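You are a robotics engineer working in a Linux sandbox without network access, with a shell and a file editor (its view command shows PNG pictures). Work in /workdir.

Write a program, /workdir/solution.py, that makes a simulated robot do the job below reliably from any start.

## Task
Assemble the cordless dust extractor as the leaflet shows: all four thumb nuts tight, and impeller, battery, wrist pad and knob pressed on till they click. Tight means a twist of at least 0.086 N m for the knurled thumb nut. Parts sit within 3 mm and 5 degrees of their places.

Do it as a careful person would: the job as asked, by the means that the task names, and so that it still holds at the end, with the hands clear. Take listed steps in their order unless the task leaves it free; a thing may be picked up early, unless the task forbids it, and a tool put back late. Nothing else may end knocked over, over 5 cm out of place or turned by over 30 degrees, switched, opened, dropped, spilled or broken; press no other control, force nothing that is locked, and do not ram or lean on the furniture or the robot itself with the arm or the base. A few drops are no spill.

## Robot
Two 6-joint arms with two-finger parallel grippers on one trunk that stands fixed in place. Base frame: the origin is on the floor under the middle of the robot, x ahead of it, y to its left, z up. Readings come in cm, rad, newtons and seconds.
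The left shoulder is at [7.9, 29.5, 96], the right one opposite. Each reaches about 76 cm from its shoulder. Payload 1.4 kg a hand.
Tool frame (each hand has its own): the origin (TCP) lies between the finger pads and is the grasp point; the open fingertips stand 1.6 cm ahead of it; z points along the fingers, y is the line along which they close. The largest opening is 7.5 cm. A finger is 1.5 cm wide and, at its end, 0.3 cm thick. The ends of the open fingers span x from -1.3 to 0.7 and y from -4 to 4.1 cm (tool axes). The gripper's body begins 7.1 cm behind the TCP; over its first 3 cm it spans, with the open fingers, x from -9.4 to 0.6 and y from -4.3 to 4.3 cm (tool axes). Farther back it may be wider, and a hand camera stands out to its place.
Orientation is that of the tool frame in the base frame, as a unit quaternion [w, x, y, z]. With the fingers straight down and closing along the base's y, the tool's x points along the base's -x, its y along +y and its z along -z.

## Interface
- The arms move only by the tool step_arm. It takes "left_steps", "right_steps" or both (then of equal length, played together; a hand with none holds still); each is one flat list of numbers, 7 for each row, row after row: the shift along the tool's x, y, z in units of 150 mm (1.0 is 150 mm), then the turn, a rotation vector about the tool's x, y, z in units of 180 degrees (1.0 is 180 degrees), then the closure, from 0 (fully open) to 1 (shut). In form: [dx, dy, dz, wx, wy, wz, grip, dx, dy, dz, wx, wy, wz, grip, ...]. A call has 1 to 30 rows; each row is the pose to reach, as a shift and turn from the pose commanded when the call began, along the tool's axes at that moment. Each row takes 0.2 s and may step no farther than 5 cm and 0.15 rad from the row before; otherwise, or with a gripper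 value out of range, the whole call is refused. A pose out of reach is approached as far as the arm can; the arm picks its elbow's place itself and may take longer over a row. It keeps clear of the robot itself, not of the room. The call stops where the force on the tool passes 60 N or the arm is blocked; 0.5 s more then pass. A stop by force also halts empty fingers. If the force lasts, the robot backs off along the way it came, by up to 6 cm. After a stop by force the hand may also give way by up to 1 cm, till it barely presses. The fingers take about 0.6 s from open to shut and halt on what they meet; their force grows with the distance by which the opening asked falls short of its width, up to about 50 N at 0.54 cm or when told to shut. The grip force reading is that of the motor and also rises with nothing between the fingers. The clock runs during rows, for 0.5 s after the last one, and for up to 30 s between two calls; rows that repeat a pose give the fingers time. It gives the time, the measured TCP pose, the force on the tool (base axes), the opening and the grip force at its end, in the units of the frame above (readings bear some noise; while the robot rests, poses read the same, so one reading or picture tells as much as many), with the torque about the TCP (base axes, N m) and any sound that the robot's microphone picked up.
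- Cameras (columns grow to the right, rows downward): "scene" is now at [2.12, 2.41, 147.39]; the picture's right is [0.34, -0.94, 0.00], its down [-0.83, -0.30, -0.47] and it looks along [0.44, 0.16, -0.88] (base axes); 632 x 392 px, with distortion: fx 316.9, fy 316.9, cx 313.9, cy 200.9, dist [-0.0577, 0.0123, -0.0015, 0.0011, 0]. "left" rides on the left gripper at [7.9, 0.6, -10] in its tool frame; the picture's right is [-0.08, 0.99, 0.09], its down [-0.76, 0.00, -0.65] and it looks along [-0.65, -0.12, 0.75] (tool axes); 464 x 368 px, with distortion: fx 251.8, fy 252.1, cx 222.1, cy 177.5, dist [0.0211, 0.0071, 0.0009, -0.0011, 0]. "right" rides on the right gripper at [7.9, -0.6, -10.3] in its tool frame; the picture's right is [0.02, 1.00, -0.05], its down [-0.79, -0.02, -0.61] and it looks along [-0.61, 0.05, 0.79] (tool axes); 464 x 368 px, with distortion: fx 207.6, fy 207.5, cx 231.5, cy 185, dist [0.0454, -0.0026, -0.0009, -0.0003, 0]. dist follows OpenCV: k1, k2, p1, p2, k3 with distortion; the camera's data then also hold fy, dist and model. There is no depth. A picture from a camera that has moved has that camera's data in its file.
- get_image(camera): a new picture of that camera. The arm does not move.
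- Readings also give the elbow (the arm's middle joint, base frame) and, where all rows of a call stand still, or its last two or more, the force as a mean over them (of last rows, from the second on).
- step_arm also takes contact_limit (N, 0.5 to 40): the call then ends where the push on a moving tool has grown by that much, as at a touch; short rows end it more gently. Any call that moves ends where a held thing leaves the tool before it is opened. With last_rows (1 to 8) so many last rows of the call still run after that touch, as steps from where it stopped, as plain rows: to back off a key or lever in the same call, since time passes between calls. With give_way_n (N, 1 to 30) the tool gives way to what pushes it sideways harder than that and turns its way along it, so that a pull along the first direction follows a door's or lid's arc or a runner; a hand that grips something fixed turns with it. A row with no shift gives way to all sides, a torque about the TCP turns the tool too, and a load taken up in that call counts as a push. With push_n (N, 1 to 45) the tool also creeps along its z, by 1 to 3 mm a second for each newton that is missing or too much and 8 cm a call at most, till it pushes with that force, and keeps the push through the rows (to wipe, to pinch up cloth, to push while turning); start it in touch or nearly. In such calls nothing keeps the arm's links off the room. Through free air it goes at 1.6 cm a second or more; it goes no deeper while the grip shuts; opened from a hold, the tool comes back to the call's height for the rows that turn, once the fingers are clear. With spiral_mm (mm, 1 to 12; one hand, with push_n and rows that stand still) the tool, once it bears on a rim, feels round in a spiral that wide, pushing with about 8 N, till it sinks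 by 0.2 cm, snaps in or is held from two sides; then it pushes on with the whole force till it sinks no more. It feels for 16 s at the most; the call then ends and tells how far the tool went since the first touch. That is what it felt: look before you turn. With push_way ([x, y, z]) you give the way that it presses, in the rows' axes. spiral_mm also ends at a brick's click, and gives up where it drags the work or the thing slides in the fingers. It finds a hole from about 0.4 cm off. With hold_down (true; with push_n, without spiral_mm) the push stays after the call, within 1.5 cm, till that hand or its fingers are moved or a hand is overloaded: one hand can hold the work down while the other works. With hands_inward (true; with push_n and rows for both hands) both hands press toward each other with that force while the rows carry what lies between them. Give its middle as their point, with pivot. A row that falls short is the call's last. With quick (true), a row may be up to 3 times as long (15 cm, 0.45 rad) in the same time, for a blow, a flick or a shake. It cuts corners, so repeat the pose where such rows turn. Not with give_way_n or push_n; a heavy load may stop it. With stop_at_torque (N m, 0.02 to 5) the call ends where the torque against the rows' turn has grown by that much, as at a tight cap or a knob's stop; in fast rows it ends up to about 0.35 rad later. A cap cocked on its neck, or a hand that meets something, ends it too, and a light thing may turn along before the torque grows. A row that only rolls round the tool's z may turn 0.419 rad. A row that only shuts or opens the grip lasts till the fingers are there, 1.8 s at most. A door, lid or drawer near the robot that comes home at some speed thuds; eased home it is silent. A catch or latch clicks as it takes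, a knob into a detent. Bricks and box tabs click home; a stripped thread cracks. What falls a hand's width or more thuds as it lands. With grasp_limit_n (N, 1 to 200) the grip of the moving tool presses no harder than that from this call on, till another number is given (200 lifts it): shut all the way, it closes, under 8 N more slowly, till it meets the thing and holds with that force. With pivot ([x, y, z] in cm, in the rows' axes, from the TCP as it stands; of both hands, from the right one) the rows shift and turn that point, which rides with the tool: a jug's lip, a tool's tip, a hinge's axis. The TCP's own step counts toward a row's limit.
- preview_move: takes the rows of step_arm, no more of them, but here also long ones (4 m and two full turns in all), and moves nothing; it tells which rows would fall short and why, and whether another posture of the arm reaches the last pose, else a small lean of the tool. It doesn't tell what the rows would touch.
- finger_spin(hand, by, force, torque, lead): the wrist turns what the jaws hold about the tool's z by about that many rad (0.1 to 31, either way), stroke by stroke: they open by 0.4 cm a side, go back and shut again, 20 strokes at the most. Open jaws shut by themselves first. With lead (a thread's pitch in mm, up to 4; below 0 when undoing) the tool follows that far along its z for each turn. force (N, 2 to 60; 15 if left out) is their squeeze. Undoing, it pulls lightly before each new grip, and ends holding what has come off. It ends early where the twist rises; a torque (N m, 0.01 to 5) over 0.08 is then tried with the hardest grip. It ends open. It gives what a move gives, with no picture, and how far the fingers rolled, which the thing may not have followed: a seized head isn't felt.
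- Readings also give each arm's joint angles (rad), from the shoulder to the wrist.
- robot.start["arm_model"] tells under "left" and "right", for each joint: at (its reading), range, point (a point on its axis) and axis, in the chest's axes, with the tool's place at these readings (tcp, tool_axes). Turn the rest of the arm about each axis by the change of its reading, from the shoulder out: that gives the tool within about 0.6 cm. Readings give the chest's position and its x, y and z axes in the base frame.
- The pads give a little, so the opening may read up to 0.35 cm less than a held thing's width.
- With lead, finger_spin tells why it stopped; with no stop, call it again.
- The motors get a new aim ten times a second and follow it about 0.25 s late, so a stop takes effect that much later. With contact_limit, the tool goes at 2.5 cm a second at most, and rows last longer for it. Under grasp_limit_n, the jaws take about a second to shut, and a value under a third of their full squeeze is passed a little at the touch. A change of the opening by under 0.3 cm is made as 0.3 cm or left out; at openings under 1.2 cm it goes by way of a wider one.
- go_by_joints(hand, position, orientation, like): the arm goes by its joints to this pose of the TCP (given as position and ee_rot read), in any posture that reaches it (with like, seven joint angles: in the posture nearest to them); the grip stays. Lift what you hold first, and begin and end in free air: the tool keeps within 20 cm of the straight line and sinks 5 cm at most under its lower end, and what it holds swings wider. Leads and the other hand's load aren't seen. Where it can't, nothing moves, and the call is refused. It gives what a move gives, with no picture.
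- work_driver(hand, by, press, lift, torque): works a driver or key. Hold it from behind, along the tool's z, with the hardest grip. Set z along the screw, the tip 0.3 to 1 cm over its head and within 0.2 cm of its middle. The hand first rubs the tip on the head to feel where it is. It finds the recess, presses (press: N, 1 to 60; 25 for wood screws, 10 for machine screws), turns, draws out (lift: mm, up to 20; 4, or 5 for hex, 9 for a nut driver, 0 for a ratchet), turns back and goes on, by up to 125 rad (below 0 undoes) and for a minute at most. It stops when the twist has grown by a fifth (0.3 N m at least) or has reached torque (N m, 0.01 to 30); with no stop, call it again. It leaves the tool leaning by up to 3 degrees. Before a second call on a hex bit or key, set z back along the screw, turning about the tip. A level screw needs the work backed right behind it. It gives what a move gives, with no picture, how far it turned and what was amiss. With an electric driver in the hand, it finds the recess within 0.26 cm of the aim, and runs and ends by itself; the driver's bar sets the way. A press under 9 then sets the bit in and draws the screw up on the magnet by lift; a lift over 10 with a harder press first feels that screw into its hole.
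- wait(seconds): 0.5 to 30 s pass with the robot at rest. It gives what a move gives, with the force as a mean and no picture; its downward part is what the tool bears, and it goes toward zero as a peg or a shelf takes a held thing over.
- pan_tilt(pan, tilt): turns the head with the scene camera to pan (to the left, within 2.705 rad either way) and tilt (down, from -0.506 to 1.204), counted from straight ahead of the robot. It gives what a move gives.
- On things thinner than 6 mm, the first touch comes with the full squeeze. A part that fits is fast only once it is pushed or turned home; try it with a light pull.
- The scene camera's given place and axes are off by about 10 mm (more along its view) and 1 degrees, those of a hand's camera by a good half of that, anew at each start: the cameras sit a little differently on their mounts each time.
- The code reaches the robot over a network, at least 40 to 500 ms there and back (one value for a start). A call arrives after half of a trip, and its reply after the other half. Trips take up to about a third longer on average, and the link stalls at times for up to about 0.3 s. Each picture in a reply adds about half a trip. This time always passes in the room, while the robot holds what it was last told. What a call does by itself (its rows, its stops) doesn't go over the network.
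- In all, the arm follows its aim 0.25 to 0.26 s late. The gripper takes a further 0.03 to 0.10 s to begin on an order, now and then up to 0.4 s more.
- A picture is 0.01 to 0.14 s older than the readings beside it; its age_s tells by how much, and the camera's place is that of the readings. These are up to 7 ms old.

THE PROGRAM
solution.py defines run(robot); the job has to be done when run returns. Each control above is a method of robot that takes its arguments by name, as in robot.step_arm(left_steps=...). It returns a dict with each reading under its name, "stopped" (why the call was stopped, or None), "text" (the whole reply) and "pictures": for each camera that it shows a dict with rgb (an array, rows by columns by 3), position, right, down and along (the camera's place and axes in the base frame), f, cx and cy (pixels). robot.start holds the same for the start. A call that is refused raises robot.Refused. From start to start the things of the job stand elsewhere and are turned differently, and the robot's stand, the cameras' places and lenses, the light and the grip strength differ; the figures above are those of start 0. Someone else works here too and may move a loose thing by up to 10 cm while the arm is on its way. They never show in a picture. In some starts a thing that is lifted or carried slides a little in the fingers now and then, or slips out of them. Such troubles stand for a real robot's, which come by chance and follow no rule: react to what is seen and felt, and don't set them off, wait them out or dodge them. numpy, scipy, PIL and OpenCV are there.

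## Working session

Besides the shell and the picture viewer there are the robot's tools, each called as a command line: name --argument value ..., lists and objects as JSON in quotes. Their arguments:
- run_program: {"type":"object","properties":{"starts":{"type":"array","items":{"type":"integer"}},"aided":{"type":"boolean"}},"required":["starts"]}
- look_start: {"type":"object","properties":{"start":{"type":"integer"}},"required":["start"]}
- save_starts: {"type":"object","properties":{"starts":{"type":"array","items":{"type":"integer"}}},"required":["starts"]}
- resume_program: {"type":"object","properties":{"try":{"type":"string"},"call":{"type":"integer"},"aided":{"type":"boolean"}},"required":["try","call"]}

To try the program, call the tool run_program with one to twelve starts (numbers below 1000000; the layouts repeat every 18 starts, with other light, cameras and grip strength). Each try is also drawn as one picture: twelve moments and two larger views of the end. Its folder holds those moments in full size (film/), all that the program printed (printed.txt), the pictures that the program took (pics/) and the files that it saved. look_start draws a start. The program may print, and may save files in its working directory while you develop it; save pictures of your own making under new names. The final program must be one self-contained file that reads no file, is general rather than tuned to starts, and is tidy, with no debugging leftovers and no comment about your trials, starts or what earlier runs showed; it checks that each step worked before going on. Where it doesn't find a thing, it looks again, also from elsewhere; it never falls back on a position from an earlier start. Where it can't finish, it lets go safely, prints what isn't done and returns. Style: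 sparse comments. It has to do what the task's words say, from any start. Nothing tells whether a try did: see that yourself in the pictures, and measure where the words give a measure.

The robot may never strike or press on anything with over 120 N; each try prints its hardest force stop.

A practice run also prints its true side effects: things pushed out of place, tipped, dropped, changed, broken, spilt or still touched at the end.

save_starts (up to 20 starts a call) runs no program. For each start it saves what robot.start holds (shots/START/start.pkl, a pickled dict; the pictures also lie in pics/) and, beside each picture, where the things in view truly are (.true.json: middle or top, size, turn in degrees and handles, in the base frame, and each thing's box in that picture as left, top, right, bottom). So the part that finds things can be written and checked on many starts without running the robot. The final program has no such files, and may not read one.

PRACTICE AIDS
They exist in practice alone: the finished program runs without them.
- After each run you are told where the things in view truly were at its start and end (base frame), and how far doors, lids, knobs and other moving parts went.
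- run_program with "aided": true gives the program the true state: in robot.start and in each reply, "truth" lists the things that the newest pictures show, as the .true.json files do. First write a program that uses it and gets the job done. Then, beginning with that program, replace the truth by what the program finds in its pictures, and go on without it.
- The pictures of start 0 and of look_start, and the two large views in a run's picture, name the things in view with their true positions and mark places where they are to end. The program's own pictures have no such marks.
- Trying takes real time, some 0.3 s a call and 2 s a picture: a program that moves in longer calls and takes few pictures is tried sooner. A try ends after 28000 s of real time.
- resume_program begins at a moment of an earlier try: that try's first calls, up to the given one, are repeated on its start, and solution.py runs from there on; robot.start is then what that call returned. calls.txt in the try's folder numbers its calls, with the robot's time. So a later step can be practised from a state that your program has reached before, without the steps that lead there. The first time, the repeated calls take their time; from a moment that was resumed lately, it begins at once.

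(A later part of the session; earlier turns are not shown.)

```bash
cd /workdir && cat src/i_job.py
```

```text
# ---------------------------------------------------------------- the job

@dataclasses.dataclass
class Step:
    """A part comes down from rise above its seat, meets its guide at entry, and is in it once lower than inside.
    It is lined up by the fitted things of the kinds in base. plug is 1 for a square part that goes into
    its guide, and -1 for one that goes over it; a snug one is brought in over a corner from the start."""
    kind: Kind
    seat: np.ndarray
    rise: float
    entry: float
    inside: float
    base: tuple = FIRM
    clicks: bool = False
    plug: int = 0
    snug: bool = False


STEPS = [*(Step(DAMPER, shift(*at, PLATE), 5.5, 4.05, 3.6) for at in STUDS),
         Step(FRAME, shift(*FAN, 2.9), 4.5, 3.05, 2.55),
         Step(IMPELLER, shift(*FAN, 3.4), 3.5, 1.95, 1.4, (FRAME,), clicks=True),
         *(Step(NUT, shift(*STUDS[k], 5.8), 2.0, 0.15, 0.3, (*FIRM, FRAME)) for k in (0, 3, 1, 2)),
         Step(BATTERY, shift(*BAY, DECK), 3.0, 1.1, 1.3, clicks=True, plug=1),
         Step(PAD, shift(*BAY, DECK), 3.6, 1.1, 0.6, clicks=True, plug=-1, snug=True),
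         Step(KNOB, shift(*SHAFT, 1.6), 2.8, 1.0, 0.65, clicks=True),
         Step(HOOD, shift(*FAN, DECK), 6.5, 0.5, 0.2, (*FIRM, FRAME), plug=-1),
         Step(FILTER, shift(*FAN, 7.4), 4.2, 2.4, 1.9, plug=1),
         Step(GRILLE, shift(*FAN, 9.3), 2.5, 0.5, 0.15, plug=1, snug=True)]
PECKS = 0.1 * np.array([(0, 0), (0, 0), (1, 0), (-1, 0), (0, 1), (0, -1), (2, 0), (-2, 0)])
CORNERS = (-1, 1), (1, 1), (-1, -1), (1, -1)
EASY = 9
NUT_TURNS, NUT_OPENING, TIGHT = 6.4, 3.2, 0.14


class Job(Hands):
    def get_ready(self):
        for arm in self.arms:
            arm.follow(arm.sweep(arm.q, arm.cal.joints(self.rest(arm.side))))
        for pan in (0, 0.25, -0.25):
            with contextlib.suppress(Trouble):
                view = self.overview(pan)
                self.find([view], CHASSIS)
            if self.things:
                break
        else:
            raise Trouble("the chassis is not in sight")
        self.chassis = self.things[0]
        self.chassis.T, self.chassis.seat = slide_to(flat(self.chassis.T), self.level, view.T[:3, 3]), np.eye(4)
        for kind in (IMPELLER, FRAME, PAD, HOOD, FILTER, GRILLE, BATTERY):
            self.find([view], kind)
        views = []
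        for arm in self.arms[::-1]:
            arm.cal.x[:3] = self.arms[1].cal.x[:3]
            views += self.calibrate(arm)
            DEV["tag"] = "survey"  #dev
            slants = [(0, -20, 0), (0, -35, 0), (0, 0, 0), (0, 15, 0), (60, -20, 0), (-60, -20, 0), (0, 30, 0), (0, 50, 0)]
            views += filter(None, (self.peer(arm, apply(self.board.T, [-10, y * arm.side, 1]), 24, slants, 1.6) for y in (4, 20, 36)))
        self.find_small(views, [DAMPER, NUT, KNOB])

    def take_stock(self):
        """Checks from the head that the large things are still where they were."""
        view = self.overview()
        whole = self.assembly((*FIRM, FRAME, IMPELLER))[1]
        for thing in [self.chassis] + [t for t in self.things if t.seat is None and t.grip is None and not t.kind.small]:
            kind = dataclasses.replace(CHASSIS, shape=whole) if thing is self.chassis else thing.kind
            known = self.things
            self.things = [t for t in known if t is not thing and (t.seat is None or thing is not self.chassis)]
            fit = Fit(view, kind.shape, thing.T, spread(0.5, 0.05, 0.3, 3), self.in_the_way(view, thing.middle), (3, 2, 2))
            say("  stock", kind.name, fit.share, fit.count, showgap(gap(fit.T, thing.T)))  #dev
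            if fit.share < 0.65:
                fit = self.find_large(view, kind, thing.T[:3, 3] + lattice((-6, 6, 2), (-6, 6, 2), (0, 0, 1)))
            self.things = known
            if fit and (norm(gap(fit.T, thing.T)[:2]) > 0.5 or abs(gap(fit.T, thing.T)[5]) > 3 * DEG):
                thing.T = fit.T
        self.move_chassis(pose(rot_z(yaw_of(self.chassis.T)), (*self.chassis.T[:2, 3], self.level)))

    def recover(self):
        """After trouble: gets the hand clear and empty, and looks at how things now lie."""
        arm = self.active
        if arm:
            self.spoiled.append(arm.bound_for)
            arm.relax()
            if arm.held and (self.clicked or not arm.held.fills(arm.width)):
                self.lose(arm.held, arm.tool[:3, 3])
                arm.held = None
            if not arm.held:
                arm.grip(min(max(arm.width + 0.8, arm.opening), 7.5))
            if arm.tool[2, 3] < self.level + 14:
                arm.rise(5.5)
        self.take_stock()
        if arm and arm.held:
            self.put_aside(arm)

    def fetch(self, step):
        """Gives the arm once it holds the step's part as the seat needs it; None after a move that only prepares that."""
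        kind = step.kind
        if self.missing(kind):
            self.seek(kind, self.last_seen.get(kind))
        if not self.loose(kind):
            raise Trouble(f"no {kind.name} is to be seen")
        strays = [part for part in self.loose(kind) if (abs(apply(inv(self.chassis.T), part.middle)[:2]) < CHASSIS.size[:2]).all()]
        parts = sorted(strays or self.loose(kind), key=lambda part: (part.tries, part.kind.small and tilt_of(part.T) > 0.3))
        upright = [part for part in parts if not kind.small or tilt_of(part.T) < 0.3]
        puts = self.holds(parts[0], self.chassis.T @ step.seat, step.rise)
        if not puts:
            raise Trouble(f"the seat of the {kind.name} is out of reach")
        strain, arm, hold, tool, part = min(((*self.carry(self.holds(part, part.T, ways=puts), puts), part) for part in upright),
                                            key=lambda plan: plan[0] + 3 * plan[4].tries, default=[np.inf] * 5)
        say("plan", strain, min(p[0] for p in puts.values()))  #dev
        part = parts[0] if strain == np.inf else part
        part.tries += 1
        if strain < np.inf:
            if strain < EASY or not self.relay(part, puts, strain - 4):
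                self.pick(arm, part, hold, tool)
                return arm
        elif part not in upright:
            self.stand_up(part)
        elif not self.relay(part, puts) and not any(self.relay(thing, {}) for thing in self.hindrances(part)):
            raise Trouble(f"the {kind.name} cannot be got at")
        part.tries -= 1
        return None

    def insert(self, arm, step):
        """Brings the held part into its guide and down; gives its seat, turned to suit."""
        part = arm.held
        seat = step.seat @ self.turned_to_suit(arm, self.chassis.T @ step.seat, step.rise)
        self.peek(arm, shift(z=step.rise) @ self.chassis.T @ seat @ inv(part.grip), step.base)
        self.travel(arm, shift(z=step.rise) @ self.chassis.T @ seat @ inv(part.grip))

        def sight(slant):
            view = self.look(arm)
            self.sight_held(view, part)
            self.sight_base(view, step.base)
            return shift(z=step.entry) @ self.chassis.T @ seat @ slant @ inv(part.grip)

        def depth():
            return arm.height(self.chassis.T @ seat @ inv(part.grip), part.grip[:3, 3])

        inward = apply(inv(self.chassis.T @ seat), shoulder(arm.side))[:2]
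        corners = sorted(CORNERS, key=lambda corner: -inward @ corner)
        for attempt, offset in enumerate(PECKS):
            turn = (attempt + step.snug) % 4
            if step.plug and turn:
                self.slide_in(arm, step, seat, sight, corners[turn // 3])
            else:
                aside = rot_z(yaw_of(inv(part.grip) @ pose(FINGERS_DOWN))) @ (*offset * (not step.plug), 0)
                goal = self.line_up(arm, functools.partial(sight, shift(*aside)), part.grip[:3, 3], 0.05)
                arm.dip(goal, part.grip[:3, 3], 2)
                if step.entry < 1:
                    arm.dip(shift(z=-min(step.entry + 0.05, 0.45)) @ goal, part.grip[:3, 3], 3)
                else:
                    arm.lower(shift(z=-1) @ goal, part.grip[:3, 3])
            say("PECK", attempt, "height", depth(), showgap(gap(inv(self.chassis.T) @ arm.tool @ part.grip, seat)), dev_where(self, arm, seat))  #dev
            if depth() < step.inside + 0.02 * attempt or self.clicked and step.clicks:
                if step.entry > 1.2:
                    arm.lower(self.chassis.T @ seat @ inv(part.grip), part.grip[:3, 3])
                return seat
            arm.undip(1.7)
        raise Trouble(f"the {part.kind.name} does not go into its place")

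    def slide_in(self, arm, step, seat, sight, corner):
        """Dips one corner of a square part beside its guide, slides it up against the guide, and levels the part."""
        part = arm.held
        aside = -0.2 * step.plug * np.r_[corner, 0]
        tilt = pose(rot(0.2 * np.cross(UP, np.r_[np.divide(corner, part.kind.size[:2]), 0])))
        goal = self.line_up(arm, functools.partial(sight, shift(*aside + 0.2 * UP) @ tilt), part.grip[:3, 3], 0.06)
        point, push = part.grip[:3, 3], (self.chassis.T @ seat)[:3, :3] @ unit(-aside)
        arm.dip(shift(z=-0.2) @ goal, point, 2)
        for T, force in ((shift(*-aside / 2 - 0.1 * UP) @ tilt, 3), (shift(z=-0.3), 2), (shift(z=-min(step.entry, 1)), 0)):
            say("  slide", showgap(gap(inv(self.chassis.T @ seat) @ arm.tool @ part.grip, shift(z=step.entry))), aside)  #dev
            tool = shift(z=step.entry) @ self.chassis.T @ seat @ T @ inv(part.grip)
            arm.follow(arm.line(tool, 0.25), extra=arm.bearing(force * push - (3 - force / 2) * UP, point))

    def press(self, arm, point, lowest):
        """Bears down ever harder, easing off in between, till something clicks or the tool point sinks too far."""
        aim, push = arm.aim, arm.bearing(-UP, point)
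        with contextlib.suppress(Trouble):
            for force in (20, 33, 44, 54):
                if self.clicked or apply(arm.tool, point)[2] < lowest:
                    break
                ramp = [*range(0, force - 5, 5), force - 4, force - 2]
                arm.play([aim + newtons * push for newtons in (*ramp[1:], force, *ramp[::-1])])
                say("  press", force, apply(arm.tool, point)[2] - lowest, [0, 0, force], (self.look(arm), [true_rel(k, s.seat) for s in STEPS for k in [s.kind.name] if k in DEV["tag"]])[1] if DEV["truth"] and force > 40 else "")  #dev
            arm.relax()

    def press_with_tips(self, part):
        takes = self.holds(part, part.T)
        _, arm, _, tool = self.carry(takes, takes)
        if arm is None:
            raise Trouble(f"the {part.kind.name} cannot be got at")
        tool = shift(z=part.kind.size[2] - part.kind.floor) @ tool
        say("TIPS", arm.hand, np.arccos(-tool[2, 2]) / DEG)  #dev

        def sight():
            self.sight_base(self.look(arm))
            return shift(z=1) @ part.T @ tool

        self.travel(arm, shift(z=3) @ part.T @ tool, 0.7 if part.kind.small else 0.3)
        self.line_up(arm, sight, TIPS, 0.1)
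        arm.lower(part.T @ tool, TIPS)
        self.press(arm, TIPS, apply(part.T @ tool, TIPS)[2] - 0.8)
        arm.rise(3.5)
        if not self.clicked:
            raise Trouble(f"the {part.kind.name} did not click")

    def seen_in_seat(self, part, view):
        kind = part.kind
        prior = spread(0.5, 0.02, 0.3, 0.1) if kind.small else spread(0.5, 0.05, 2, 4)
        with contextlib.suppress(Trouble):
            self.sight_base(view)
        others = self.in_the_way(view, part.middle, part)
        fit = search(view, kind.shape, [part.T], prior, others, 10, 2, (4, 3, 2))
        if fit and not kind.small:
            fit = refine(view, kind.shape, fit, prior, others, part.T)
        say("CONFIRM", view.n, kind.name, fit and (round(float(fit.share), 2), int(fit.count), round(float(off_line(part.middle, fit.eye, Thing(kind, fit.T).middle)), 2), round(float(norm(gap(fit.T, part.T)[3:5]) / DEG), 1)), true_rel(kind.name, part.seat)); dev_fit(view, kind, fit)  #dev
        return bool(fit and fit.share > 0.55 and fit.count > 25 and norm(gap(fit.T, part.T)[3:5]) < 3 * DEG
                    and off_line(part.middle, fit.eye, Thing(kind, fit.T).middle) < 0.28)

    def sits(self, part, arm=None):
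        """Checks by eye that a part sits in its seat, first with the arm that let go of it; else counts it as loose or lost."""
        views = [self.look(arm)] if arm else []
        if views and self.seen_in_seat(part, views[0]):
            return True
        more = self.glance(part.middle)
        if any(self.seen_in_seat(part, view) for view in more):
            return True
        fit = None if part.kind.small else max(filter(None, (self.askew(part, view) for view in views + more)), key=merit, default=None)
        say("  askew", fit and (fit.share, fit.count, showgap(gap(fit.T, part.T))))  #dev
        if fit and fit.share > 0.7 and fit.count > 60:
            part.seat, part.T, part.eye = None, fit.T, fit.eye
        else:
            self.lose(part, part.middle)
        return False

    def askew(self, part, view):
        """The best fit of a large part that lies tilted or too high on its seat."""
        shape, prior, others = part.kind.shape, spread(1.5, 1, 10, 10), self.in_the_way(view, part.middle, part)
        guesses = [nudge(part.T, np.r_[0, 0, lift, x, y, 0]) for lift, x, y in lattice((0.5, 2.5, 3), (-0.2, 0.2, 3), (-0.2, 0.2, 3))]
        fit = search(view, shape, guesses, prior, others, 25, 6)
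        return fit and refine(view, shape, fit, prior, others)

    def fit(self, arm, step):
        part = arm.held
        DEV["tag"] = "put " + part.kind.name  #dev
        seat = self.insert(arm, step)
        with contextlib.suppress(Trouble):
            if step.clicks and not self.clicked:
                arm.play([arm.aim] * 3, 0, grasp_limit_n=200.0)
                self.press(arm, part.grip[:3, 3], (self.chassis.T @ seat)[2, 3] - 0.6)
            if part.kind is NUT:
                self.start_nut(arm, (self.chassis.T @ seat)[:3, 3])
        self.release(arm, max(step.entry + 1, part.kind.headroom))
        part.seat, part.T = seat, self.chassis.T @ seat
        return part

    def place(self, step):
        """Gives the step's part once it is in its seat. One that was lost over its seat may be in it already."""
        part = next((t for t in self.things if t.kind is step.kind and t.seat is not None
                     and norm(gap(t.seat, step.seat)[:2]) < 1), None)
        if not part and norm((self.last_seen.get(step.kind, np.inf) - (self.chassis.T @ step.seat)[:3, 3])[:2]) < 7:
            if self.missing(step.kind):
                self.things.append(Thing(step.kind, self.chassis.T @ step.seat, seat=step.seat))
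                part = self.things[-1] if self.sits(self.things[-1]) else None
        if not part:
            arm = next(filter(None, (self.fetch(step) for _ in range(5))), None)
            if arm is None:
                raise Trouble(f"the {step.kind.name} cannot be brought to its place")
            part = self.fit(arm, step)
        try:
            if step.clicks and not self.clicked:
                self.press_with_tips(part)
        finally:
            seated = self.sits(part, self.active)
        if not seated:
            raise Trouble(f"the {step.kind.name} does not sit in its place")
        return part

    def start_nut(self, arm, axis):
        """Gives the nut its first turn, in the grip that brought it."""
        boxes, path = self.obstacles(arm), []
        for angle in np.arange(1, 17) * 0.12:
            q = arm.cal.joints(shift(*axis) @ spin(-angle) @ shift(*-axis) @ arm.tool, 0.05)
            if q is None or self.clearance(arm, q, NUT_OPENING, boxes, True) < 0.2:
                break
            path.append(q)
        if path:
            arm.follow(path + path[-1:], extra=arm.bearing(-2 * UP, TIPS))
        arm.held.turned = 0.12 * len(path)
        say("  started", arm.held.turned, arm.twist)  #dev

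    def stroke_plan(self, nut):
        """The arm and pitch that can turn a nut through the widest angle, and the yaws where a stroke begins and ends."""
        axis, plans = nut.T[:3, 3], []
        for arm, pitch in itertools.product(self.arms, PITCHES):
            boxes, yaws = self.obstacles(arm, nut), heading(arm.side, axis) + np.linspace(1.8, -1.8, 37)
            strains = [self.strain(arm, grip_pose(axis, yaw, pitch), NUT_OPENING, boxes, 2) for yaw in yaws]
            for first, last in itertools.combinations(range(len(yaws)), 2):
                if last - first <= 24:
                    cost = np.mean(strains[first:last + 1]) + abs(pitch - 0.2) * 3 + 40 * max(pitch - 0.4, 0) + (arm is not self.active)
                    plans.append((cost + 120 / (last - first), arm, pitch, yaws[first], yaws[last]))
        cost, *plan = min(plans, key=lambda plan: plan[0])
        if cost == np.inf:
            raise Trouble("a thumb nut cannot be got at")
        return plan

    def tighten(self, nut):
        """Runs a nut down with a grip light enough to slip, then twists it with a firm one till it is tight."""
        arm, pitch, begin, end = self.stroke_plan(nut)
        nut.hold = NUT.holds[0]
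        say("TIGHTEN", arm.hand, pitch / DEG, begin - end); DEV["tag"] = "tighten"  #dev

        def at(yaw):
            return grip_pose(nut.T[:3, 3], yaw, pitch)

        def swing(a, b, push=0.0, pace=0.125):
            n = int(abs(b - a) / pace) + 1
            path = [arm.cal.joints(at(a + (b - a) * k / n)) for k in (*range(1, n), n - 0.4, n - 0.1, n)]
            if any(q is None for q in path):
                raise Trouble("the nut has moved out of reach")
            arm.follow(path, extra=arm.bearing(-push * UP, TIPS))

        def sight():
            self.sight_base(self.look(arm), (*FIRM, FRAME))
            return at(begin)

        def pinch(squeeze):
            arm.grip(0, squeeze)
            if not nut.fills(arm.width):
                raise Trouble("the fingers missed a thumb nut")

        def twist():
            """The twist read along a few short, firm strokes."""
            yaw, readings = begin, []
            pinch(40)
            while yaw > max(end + 0.1, begin - 0.7) and sum(r > nut.drag + TIGHT for r in readings) < 2:
                swing(yaw, yaw - 0.15, 8, 0.05)
                yaw -= 0.15
                readings.append(arm.twist)
                if arm.twist > nut.drag + 1.6 * TIGHT:
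                    readings.append(arm.twist)
            arm.grip(NUT_OPENING)
            swing(yaw, begin)
            nut.turned += begin - yaw
            sight()
            say("  TWIST", nut.turned / 2 / np.pi, readings, true_rel("nut", nut.seat))  #dev
            return readings

        self.travel(arm, shift(z=2) @ at(begin), NUT_OPENING)
        arm.glide(sight(), pace=1.0)
        if nut.turned < 3:
            nut.drag = np.clip(np.median(twist()), 0.03, 0.15)
        due = NUT_TURNS * 2 * np.pi
        for count in itertools.count(1):
            if nut.turned > due:
                if sum(r > nut.drag + TIGHT for r in twist()) >= 2:
                    nut.seat, nut.T = nut.seat @ shift(z=-0.4), nut.T @ shift(z=-0.4)
                    arm.rise(2.5)
                    return
                due = nut.turned + 2
            if nut.turned > 2 * NUT_TURNS * 2 * np.pi:
                nut.turned /= 2
                raise Trouble("a thumb nut does not come tight")
            pinch(12)
            swing(begin, end, 2)
            nut.turned += begin - end
            say("  stroke", nut.turned / 2 / np.pi, arm.twist, arm.width, showgap(gap(arm.tool, at(end))))  #dev
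            if not nut.fills(arm.width):
                raise Trouble("the fingers slipped off a thumb nut")
            arm.grip(NUT_OPENING)
            swing(end, begin)
            if count % 3 == 0 or nut.turned > due - 5:
                sight()

    def persist(self, action, *args):
        """Tries an action again after each trouble, up to a limit."""
        for attempt in itertools.count():
            try:
                if attempt:
                    self.recover()
                return action(*args)
            except (Trouble, self.robot.Refused):
                say("TROUBLE", sys.exc_info()[1])  #dev
                if attempt >= DEV.get("patience", 6): raise  #dev
                if attempt == 6:
                    raise

    def do(self, step):
        self.sounds.clear()
        self.spoiled.clear()
        if step.kind in (DAMPER, FRAME, NUT, BATTERY):
            self.persist(self.draw_near)
        part = self.persist(self.place, step)
        if step.kind is NUT and DEV.get("loose nuts"): return  #dev
        if step.kind is NUT:
            self.persist(self.tighten, part)
```

```bash
cd /workdir && cat src/h_hands.py src/z_main.py
```

```text
# ---------------------------------------------------------------- picking up, moving and setting down

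HANDY = np.array([34, 0])
PLAIN_SIGHT = 100
FIRM = CHASSIS, PAD, KNOB, HOOD


def too_far(chassis):
    return max(apply(chassis, (*BAY, 0))[0] - 46, apply(chassis, (*FAN, 0))[0] - 45, 0)


def burden(chassis):
    return too_far(chassis) + 25 * wrap(yaw_of(chassis) - np.pi / 2, np.pi) ** 2


class Hands(Eyes):
    def move_chassis(self, T):
        for thing in self.things:
            if thing.seat is not None:
                thing.T = T @ thing.seat

    def lose(self, thing, point):
        self.things.remove(thing)
        self.last_seen[thing.kind] = np.r_[point[:2], self.level + 0.6]

    def assembly(self, kinds):
        """The fitted things of these kinds, and their shape on the chassis."""
        group = [t for t in self.things if t.seat is not None and t.kind in kinds]
        return group, [solid.moved(t.seat) for t in group for solid in t.kind.shape]

    def sight_base(self, view, kinds=FIRM, slack=0.5):
        """Finds where the chassis stands, by the fitted things of these kinds."""
        level = pose(rot_z(yaw_of(self.chassis.T)), (*self.chassis.T[:2, 3], self.level))
        group, shape = self.assembly(kinds)
        others, prior = self.in_the_way(view, self.chassis.middle, *group), spread(slack, 0.05, 0.12, 3 * slack)
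        if len(outline(view, shape, self.chassis.T, others)[0]) < PLAIN_SIGHT and self.active.held:
            fit = Fit(view, shape, self.chassis.T, spread(0.1, 0.05, 0.12, 0.5), others, (4, 2, 2), level)
            say("  base hidden", view.n, fit.share, fit.count, showgap(gap(fit.T, level))); dev_fit(view, CHASSIS, fit)  #dev
            self.move_chassis(fit.T if fit.share > 0.5 else self.chassis.T)
            return
        fit = Fit(view, shape, self.chassis.T, prior, others, (6, 4, 2, 2), level)
        if fit.share < 0.75:
            guesses = [level @ spin(turn * DEG) for turn in (0, -5, 5)]
            other = refine(view, shape, search(view, shape, guesses, prior, others) or fit, prior, others, level)
            fit = other if merit(other) > 1.15 * merit(fit) else fit
        say("  base", view.n, fit.share, fit.count, showgap(gap(fit.T, level))); dev_fit(view, CHASSIS, fit)  #dev
        if fit.share < (0.35 if norm(gap(fit.T, level)[:3]) < 0.4 else 0.55) or fit.count < 25:
            raise Trouble(f"the {kinds[0].name} is not where it was")
        self.move_chassis(fit.T)

    def peek(self, arm, T, kinds):
        """Where the load would hide the chassis from the tool pose T, sights it from beside that pose."""
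        shape, boxes = self.assembly(kinds)[1], self.obstacles(arm)

        def shown(tool):
            q = arm.cal.joints(tool, 0.03)
            if q is None or tool is not T and self.clearance(arm, q, arm.width, boxes) < 1:
                return 0
            view = arm.foresee(q)
            return len(outline(view, shape, self.chassis.T, [view.fingers, (arm.held.kind.shape, tool @ arm.held.grip)])[0])

        if shown(T) < 1.5 * PLAIN_SIGHT:
            beside = max((T, *(shift(*aside) @ T for radius in (6, 10) for aside in ring(radius, 1, n=8))), key=shown)
            say("PEEK", shown(T), shown(beside))  #dev
            self.travel(arm, beside)
            view = self.look(arm)
            self.sight_held(view, arm.held)
            self.sight_base(view, kinds)

    def sight_loose(self, view, thing):
        kind, others = thing.kind, self.in_the_way(view, thing.middle, thing)
        prior = spread(1, 0.03, 0.1, 5 if 0.3 < tilt_of(thing.T) < 2.8 else 0.1) if kind.small else spread(1, 0.4, 4, 6)
        fit = search(view, kind.shape, [thing.T], prior, others, 18, 2, (5, 3, 2))
        if fit and fit.share < 0.7 and not kind.small:
            guesses = [thing.T @ spin(turn * DEG) for turn in range(-14, 15, 7)]
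            fit = max(fit, search(view, kind.shape, guesses, prior, others, 45, 5) or fit, key=merit)
        if fit and not kind.small:
            fit = refine(view, kind.shape, fit, prior, others)
        say("  loose", view.n, kind.name, fit and (round(float(fit.share), 2), int(fit.count), showgap(gap(fit.T, thing.T)))); dev_fit(view, kind, fit)  #dev
        if not fit or fit.share < 0.55:
            self.lose(thing, thing.middle)
            raise Trouble(f"the {kind.name} is not where it was")
        if kind.small:
            thing.T = min(perched(kind, fit.T, fit.eye, packed(self.boxes(thing)), 0.2), default=fit.T,
                          key=lambda T: off_line(T[:3, 3], thing.eye, thing.T[:3, 3]) + 0.2 * abs(T[2, 3] - thing.T[2, 3]))
            return
        doubt, rest = min(((gap(T, fit.T) @ spread(9, 0.25, 1.3, 90) @ gap(T, fit.T), T)
                           for T in resting(kind, fit.T, fit.eye, self.board.T, 0.5)), key=lambda pair: pair[0])
        thing.T = Fit(view, kind.shape, rest, spread(1, 0.02, 0.3, 5), others, (4, 2, 2)).T if doubt < 9 else fit.T
        say("    rest", doubt, showgap(gap(thing.T, rest)))  #dev

    def sight_held(self, view, thing):
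        """Finds how the thing sits in the fingers."""
        kind, T, others = thing.kind, view.tool @ thing.grip, [view.fingers]
        prior = spread(0.5, 0.01, 0.2, 0.1) if kind.small else spread(0.5, 0.04, 1, 2)
        fit = Fit(view, kind.shape, T, prior, others, (6, 4, 2, 2))
        if fit.share < (0.7 if kind.small else 0.85):
            prior = spread(0.5, 0.05, 6, 0.1) if kind.small else spread(0.5, 0.4, 5, 5)
            guesses = [view.tool @ nudge(thing.grip, np.r_[0, 0, 0, 0, turn * DEG, 0]) for turn in (0, -8, 8)]
            other = max(fit, search(view, kind.shape, guesses, prior, others, 20) or fit, key=merit)
            other = other if kind.small else refine(view, kind.shape, other, prior, others, T)
            fit = other if other.share > fit.share + (0.15 if kind.small else 0.05) else fit
        say("  held", view.n, kind.name, fit.share, fit.count, showgap(gap(inv(view.tool) @ fit.T, thing.grip))); dev_fit(view, kind, fit)  #dev
        if fit.share < (0.28 if norm(gap(fit.T, T)[:3]) < 0.15 else 0.45):
            raise Trouble(f"the {kind.name} has shifted in the fingers")
        thing.T, thing.grip = fit.T, inv(view.tool) @ fit.T

    def line_up(self, arm, sight, point, tolerance):
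        """Hovers so that a dip lands a tool point as at the pose that sight gives; gives that pose."""
        spare = 0.0
        for attempt in range(9):
            goal = sight()
            miss, height = arm.landing(goal, point)[0], arm.height(goal, point)
            askew = abs(miss[3:]).max() > (1.5 + 0.2 * attempt) * DEG
            say("  line_up", showgap(miss), "height", height, "elbow", arm.q[2])  #dev
            if (0.25 if arm.held else -0.2) < height < 1.4 and norm(miss[:2]) < tolerance * (1.3 + 0.25 * attempt) and not askew:
                return goal
            spare += 0.2 * (height < 0.25)
            if not 0.25 < height < 1.4 or norm(miss[:2]) > 0.6 or askew:
                arm.hover(goal, point, spare)
            arm.trim(goal, point, tolerance)
        raise Trouble("the hand does not come to rest over its aim")

    def holds(self, thing, T, rise=None, ways=None, skip=None):
        """The least strain and its tool pose on a thing at T, by (arm, pitch, hold): to take it, or to put it there from rise."""
        kind, options = thing.kind, {}
        boxes = {arm: self.obstacles(arm, thing, skip) for arm in self.arms}
        if ways is None:
            ways = itertools.product(self.arms, PITCHES, [hold for hold in kind.holds if not hold.lift])
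        for arm, pitch, hold in ways:
            least, outward = np.inf, (T[:3, 3] - shoulder(arm.side)) * [1, 1, 0] @ T[:3, :3]
            opening = hold.letting_go if rise else hold.opening
            for tool in sorted(kind.turns @ hold.pose(kind.floor, pitch), key=lambda tool: tool[:3, 0] @ outward):
                strain = self.strain(arm, T @ tool, opening, boxes[arm], rise or kind.headroom, limit=least)
                if strain < least:
                    slant = (pitch / DEG - 10) ** 2 / 1200 + bool(rise) * max(abs(pitch / DEG - 5) - 25, 0) / 3
                    least, options[arm, pitch, hold] = strain, (strain + hold.cost + slant, tool)
        return options

    def any_holds(self, thing, skip=None):
        return self.holds(thing, thing.T, None, itertools.product(self.arms, PITCHES, thing.kind.holds), skip)

    @staticmethod
    def carry(takes, puts):
        """The easiest (strain, arm, hold, tool pose) that suits both ends of a carry."""
        return min(((takes[key][0] + puts[key][0], key[0], key[2], takes[key][1]) for key in takes if key in puts),
                   key=lambda plan: plan[0], default=(np.inf, None, None, None))

    def grasp(self, arm, thing, hold, tool, sight):
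        """Shuts the fingers on a thing whose pose sight mends from a view; tool is their pose on it."""
        kind, thing.hold = thing.kind, hold
        say("PICK", kind.name, arm.hand, show(thing.T), "pitch", np.arccos(-(thing.T @ tool)[2, 2]) / DEG, hold.cost); DEV["tag"] = "pick " + kind.name  #dev
        self.travel(arm, above(thing.T @ tool, kind.headroom), hold.opening)
        looks = itertools.count()

        def aim():
            before = thing.T
            sight(self.look(arm))
            if not kind.small and thing.seat is None:
                thing.T = nudge(before, gap(thing.T, before) / max(next(looks), 1))
            q = arm.cal.joints(thing.T @ tool)
            if q is None or self.clearance(arm, q, hold.opening, self.obstacles(arm, thing), True) < -0.1:
                raise Trouble(f"the {kind.name} needs another hold")
            return thing.T @ tool

        goal = self.line_up(arm, aim, TIPS, 0.05 + (0.04 if kind.small else 0.07) * hold.slack)
        grounded = not kind.floor + hold.lift
        arm.dip(goal, TIPS, 3 * grounded)
        say("  dipped", showgap(gap(arm.tool, goal)))  #dev
        landed = arm.tool
        if grounded:
            thing.T = slide_to(thing.T, thing.T[2, 3] + landed[2, 3] - goal[2, 3], (landed @ arm.cal.mount)[:3, 3])
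        arm.grip(0, kind.squeeze)
        say("  gripped", arm.width, arm.reply[arm.hand + "_grasp_force"], showgap(gap(arm.tool, landed)))  #dev
        if not thing.fills(arm.width):
            raise Trouble(f"the fingers missed the {kind.name}")
        thing.grip = inv(landed) @ thing.T
        thing.grip[1, 3] -= (thing.grip @ tool)[1, 3]

    def pick(self, arm, thing, hold, tool):
        self.grasp(arm, thing, hold, tool, lambda view: self.sight_loose(view, thing))
        arm.held = thing
        arm.rise(thing.kind.headroom)

    @staticmethod
    def release(arm, rise):
        thing = arm.held
        thing.T = arm.tool @ thing.grip
        arm.grip(thing.hold.letting_go)
        arm.held = thing.grip = None
        arm.rise(rise)

    def turned_to_suit(self, arm, T, rise):
        """Of the poses that are alike to T for the held thing, the turn that is easiest on the arm."""
        thing, boxes = arm.held, self.obstacles(arm)
        strains = [self.strain(arm, T @ turn @ inv(thing.grip), thing.hold.letting_go, boxes, rise, 0.4) for turn in thing.kind.turns]
        if min(strains) == np.inf:
            raise Trouble(f"the {thing.kind.name} cannot be put there as it is held")
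        return thing.kind.turns[np.argmin(strains)]

    def set_down(self, arm, goal):
        """Lands the tool at goal and lets go."""
        rise = arm.held.kind.headroom
        say("SET DOWN", arm.held.kind.name, show(goal @ arm.held.grip)); DEV["tag"] = "set down"  #dev
        self.travel(arm, shift(z=rise) @ goal)
        arm.glide(shift(z=0.8) @ goal, pace=1.0)
        arm.dip(goal, TIPS, 3)
        self.release(arm, rise)

    def spots(self, thing):
        """Free places on the board for a thing, from the robot's front outward."""
        kind = thing.kind
        radius = norm(np.subtract(kind.size[:2], kind.size[3])) + kind.size[3]
        points = apply(self.board.T, lattice((-12, 11, 24), (-36, 36, 73), (BOARD.size[2], BOARD.size[2], 1)))
        lane = shift(x=-too_far(self.chassis.T)) @ self.chassis.T, CHASSIS.size
        room = box_distances(packed([*self.boxes(thing)[2:], lane]), points + 0.2 * UP).min(0) - radius
        spots = []
        for point in sorted(points[room > (1.8 if kind.small else 0.8)], key=lambda p: norm(p[:2] - HANDY)):
            if len(spots) < 10 and all(norm(point - spot) > 5.5 for spot in spots):
                spots.append(point)
        return spots

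    def put_aside(self, arm):
        thing = arm.held
        for spot, yaw in itertools.product(sorted(self.spots(thing), key=lambda p: norm(p - thing.middle)), (0, 1, 2)):
            with contextlib.suppress(Trouble):
                T = pose(rot_z(yaw_of(thing.T) + yaw), spot)
                goal = T @ self.turned_to_suit(arm, T, thing.kind.headroom) @ inv(thing.grip)
                break
        else:
            raise Trouble(f"there is no free place for the {thing.kind.name}")
        self.set_down(arm, goal)

    def relay(self, thing, puts, limit=np.inf):
        """Moves a thing to a free place, if it can be to one from which it can be taken as one of puts asks.
        Does nothing, and gives False, unless the strain of that is under limit."""
        kind, takes, plans = thing.kind, self.any_holds(thing), []
        takes = dict(sorted(takes.items(), key=lambda item: item[1][0])[:12])
        for spot, yaw in itertools.product(self.spots(thing) if takes else (), np.arange(0, 360 / kind.fold, 30) * DEG):
            T = pose(rot_z(yaw), spot)
            strain, *plan = self.carry(takes, self.holds(thing, T, ways=takes))
            if strain < np.inf:
                otherwise = 80 + norm(spot[:2] - HANDY) if norm(spot - thing.middle) > 8 else np.inf
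                onward = min(self.carry(self.holds(thing, T, ways=puts), puts)[0], otherwise)
                plans += [(strain / 2 + onward, *plan, T)] * bool(onward < limit)
        if plans:
            _, arm, hold, tool, T = min(plans, key=lambda plan: plan[0])
            self.pick(arm, thing, hold, tool)
            self.set_down(arm, T @ self.turned_to_suit(arm, T, kind.headroom) @ inv(thing.grip))
        return bool(plans)

    def hindrances(self, thing):
        """The loose neighbours that keep the fingers from a thing."""
        near = [t for t in self.things if t is not thing and t.seat is None and norm(t.middle - thing.middle) < 18]
        return (t for t in near if self.any_holds(thing, t))

    def stand_up(self, thing):
        """Rights a small part: the fingers take it leaning one way and set it down leaning the other.
        One that lies too awkwardly for that is first moved out."""
        kind, tilt = thing.kind, tilt_of(thing.T)
        foot, top = foot_of(kind, thing.T), np.arctan2(thing.T[1, 2], thing.T[0, 2])
        yaws = np.arange(24) * np.pi / 12
        # Each way of facing the part, with how far its top is then tipped forward.
        facings = [(yaw, s * np.pi) for yaw in yaws[::2] for s in (1, -1)] if tilt > 3 else [(top, tilt), (top + np.pi, -tilt)]
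        facings += [(yaw, -lean) for yaw, lean in facings if kind is DAMPER]
        anyhow = [dataclasses.replace(hold, width=1.15 * hold.width, give=0.7) for hold in kind.holds if hold.lift]
        spots, boxes = [tuple(spot) for spot in self.spots(thing)], {arm: self.obstacles(arm, thing) for arm in self.arms}

        def at(hold, point, yaw, pitch):
            return pose(rot_z(yaw), point) @ hold.pose(0, pitch)

        @functools.cache
        def strain(arm, hold, *where):
            return self.strain(arm, at(hold, *where), hold.opening, boxes[arm], kind.headroom) + hold.cost

        def plans(holds, ways):
            for arm, hold, (facing, lean), before, after in itertools.product(self.arms, holds, ways, PITCHES, PITCHES):
                left, first = lean + before - after, strain(arm, hold, tuple(foot), facing, before)
                upright = abs(left) < 21 * DEG
                if first == np.inf or not upright and abs(abs(left) - np.pi / 2) > 21 * DEG:
                    continue
                for spot, yaw in itertools.product(spots, yaws[::2]):
                    cost = first + strain(arm, hold, spot, yaw, after) + 6 * abs(wrap(left, np.pi / 2)) + abs(before) + abs(after)
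                    if cost < np.inf and not upright:
                        cost += 20 + strain(arm, kind.holds[1], spot, yaw, -np.sign(left) * PITCHES[-1] * (holds is not anyhow))
                    if cost < np.inf:
                        yield cost, arm, hold, (foot, facing, before), (spot, yaw, after)

        found = list(plans(kind.holds[1:4:2], facings)) or list(plans(anyhow, [(yaw, np.pi / 2) for yaw in yaws]))
        if not found:
            raise Trouble(f"the tipped {kind.name} cannot be got at")
        cost, arm, hold, source, target = min(found, key=lambda plan: plan[0])
        say("STAND UP", cost, tilt / DEG, np.array([*source[1:], *target[1:]]) / DEG)  #dev
        self.pick(arm, thing, hold, inv(thing.T) @ at(hold, *source))
        self.set_down(arm, at(hold, *target))
        self.lose(thing, thing.middle)

    def pulls(self, handles, skip=None):
        """Each short, free pull of the chassis: how much it helps, the handle, and the way."""
        rim = oblong(*CHASSIS.size[:2], 0.5, corner=CHASSIS.size[3])
        rim = np.vstack([rim, lattice((-6.7, 6.7, 2), (-8, 8, 17), (0.5, 0.5, 1)), lattice((-5, 5, 11), (-9.2, 9.2, 2), (0.5, 0.5, 1))])
        boxes = packed(self.boxes(skip, *(t for t in self.things if t.seat is not None))[2:])
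        needed = np.minimum(box_distances(boxes, apply(self.chassis.T, rim)).min(1) - 0.2, np.where(boxes[1][:, 0] > 0.3, 2, 0.5))

        def overhang(T):
            return max(0.5, (abs(apply(inv(self.board.T) @ T, rim)[:, :2]) - BOARD.size[:2]).max())

        yield 0, None, None
        for handle, bearing in itertools.product(handles, np.arange(-45, 46, 15) * DEG):
            T, way = flat(self.chassis.T), rot_z(bearing) @ [-1, 0, 0]
            for length in range(1, 7):
                point = apply(T, (*handle.seat[:2, 3], 0))
                lever = point - T[:3, 3]
                T = shift(*point + way) @ spin(np.cross(lever, way)[2] / (80 + lever @ lever)) @ shift(*-point) @ T
                if overhang(T) > overhang(self.chassis.T) or (box_distances(boxes, apply(T, rim)).min(1) < np.maximum(needed, 0.3)).any():
                    break
                yield burden(self.chassis.T) - burden(T) - 0.1 * length, handle, way * length

    def best_pull(self, handles, skip=None):
        return max(self.pulls(handles, skip), key=lambda pull: pull[0])

    def drag(self, handle, way):
        """Pulls the chassis by a handle, bit by bit, as long as that helps; False if the handle cannot be got at."""
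        def sight(view):
            self.sight_base(view, (*FIRM, FRAME), 1.5)
            handle.T = self.chassis.T @ handle.seat

        handle.T = self.chassis.T @ handle.seat
        takes, start = self.holds(handle, handle.T), self.chassis.T
        self.move_chassis(shift(*way) @ start)
        _, arm, hold, tool = self.carry(takes, self.holds(handle, self.chassis.T @ handle.seat, ways=takes))
        self.move_chassis(start)
        if arm is None:
            return False
        self.grasp(arm, handle, hold, tool, sight)
        first, handle.grip = arm.tool, None
        for _ in range(7):
            gain, _, way = self.best_pull([handle])
            if gain < 0.7:
                break
            before = arm.tool
            T = shift(*(gap(before, first)[:3] + unit(way) * min(norm(way), 2.5))[:2]) @ first
            if arm.cal.joints(T, 0.1) is None:
                break
            arm.follow(arm.line(T, 0.4), extra=arm.bearing(3 * unit(way), TIPS))
            self.move_chassis(shift(*gap(arm.tool, before)[:2]) @ self.chassis.T)
            sight(self.look(arm))
            say("DRAG", handle.seat[:2, 3], way, show(self.chassis.T), showgap(gap(arm.tool, T)))  #dev
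        arm.relax()
        arm.grip(hold.opening)
        arm.rise(handle.kind.headroom)
        sight(self.look(arm))
        return True

    def draw_near(self):
        """Slides the chassis toward the robot, by a stud or the impeller's hub, as far as that helps and the way is free."""
        handles = self.assembly([IMPELLER])[0] or [Thing(STUD, None, seat=shift(*at)) for at in STUDS]
        for _ in range(4):
            gain, handle, way = self.best_pull(handles)
            if gain > 2.5:
                if not self.drag(handle, way):
                    return
                continue
            blocking = [t for t in self.things if t.seat is None and too_far(self.chassis.T) > 4.5 and self.best_pull(handles, t)[0] > 3]
            if not blocking or handles[0].kind is STUD or not self.relay(blocking[0], {}):
                return

def run(robot):
    job, left = Job(robot), list(STEPS)
    try:
        job.get_ready()
        while left:
            job.do(left[0])
            left.pop(0)
    except (Trouble, robot.Refused) as trouble:
        print(f"Stopped: {trouble}. Not done: {', '.join(step.kind.name for step in left)}.")
        with contextlib.suppress(Trouble, robot.Refused):
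            job.recover()
    with contextlib.suppress(Trouble, robot.Refused):
        job.park()
```

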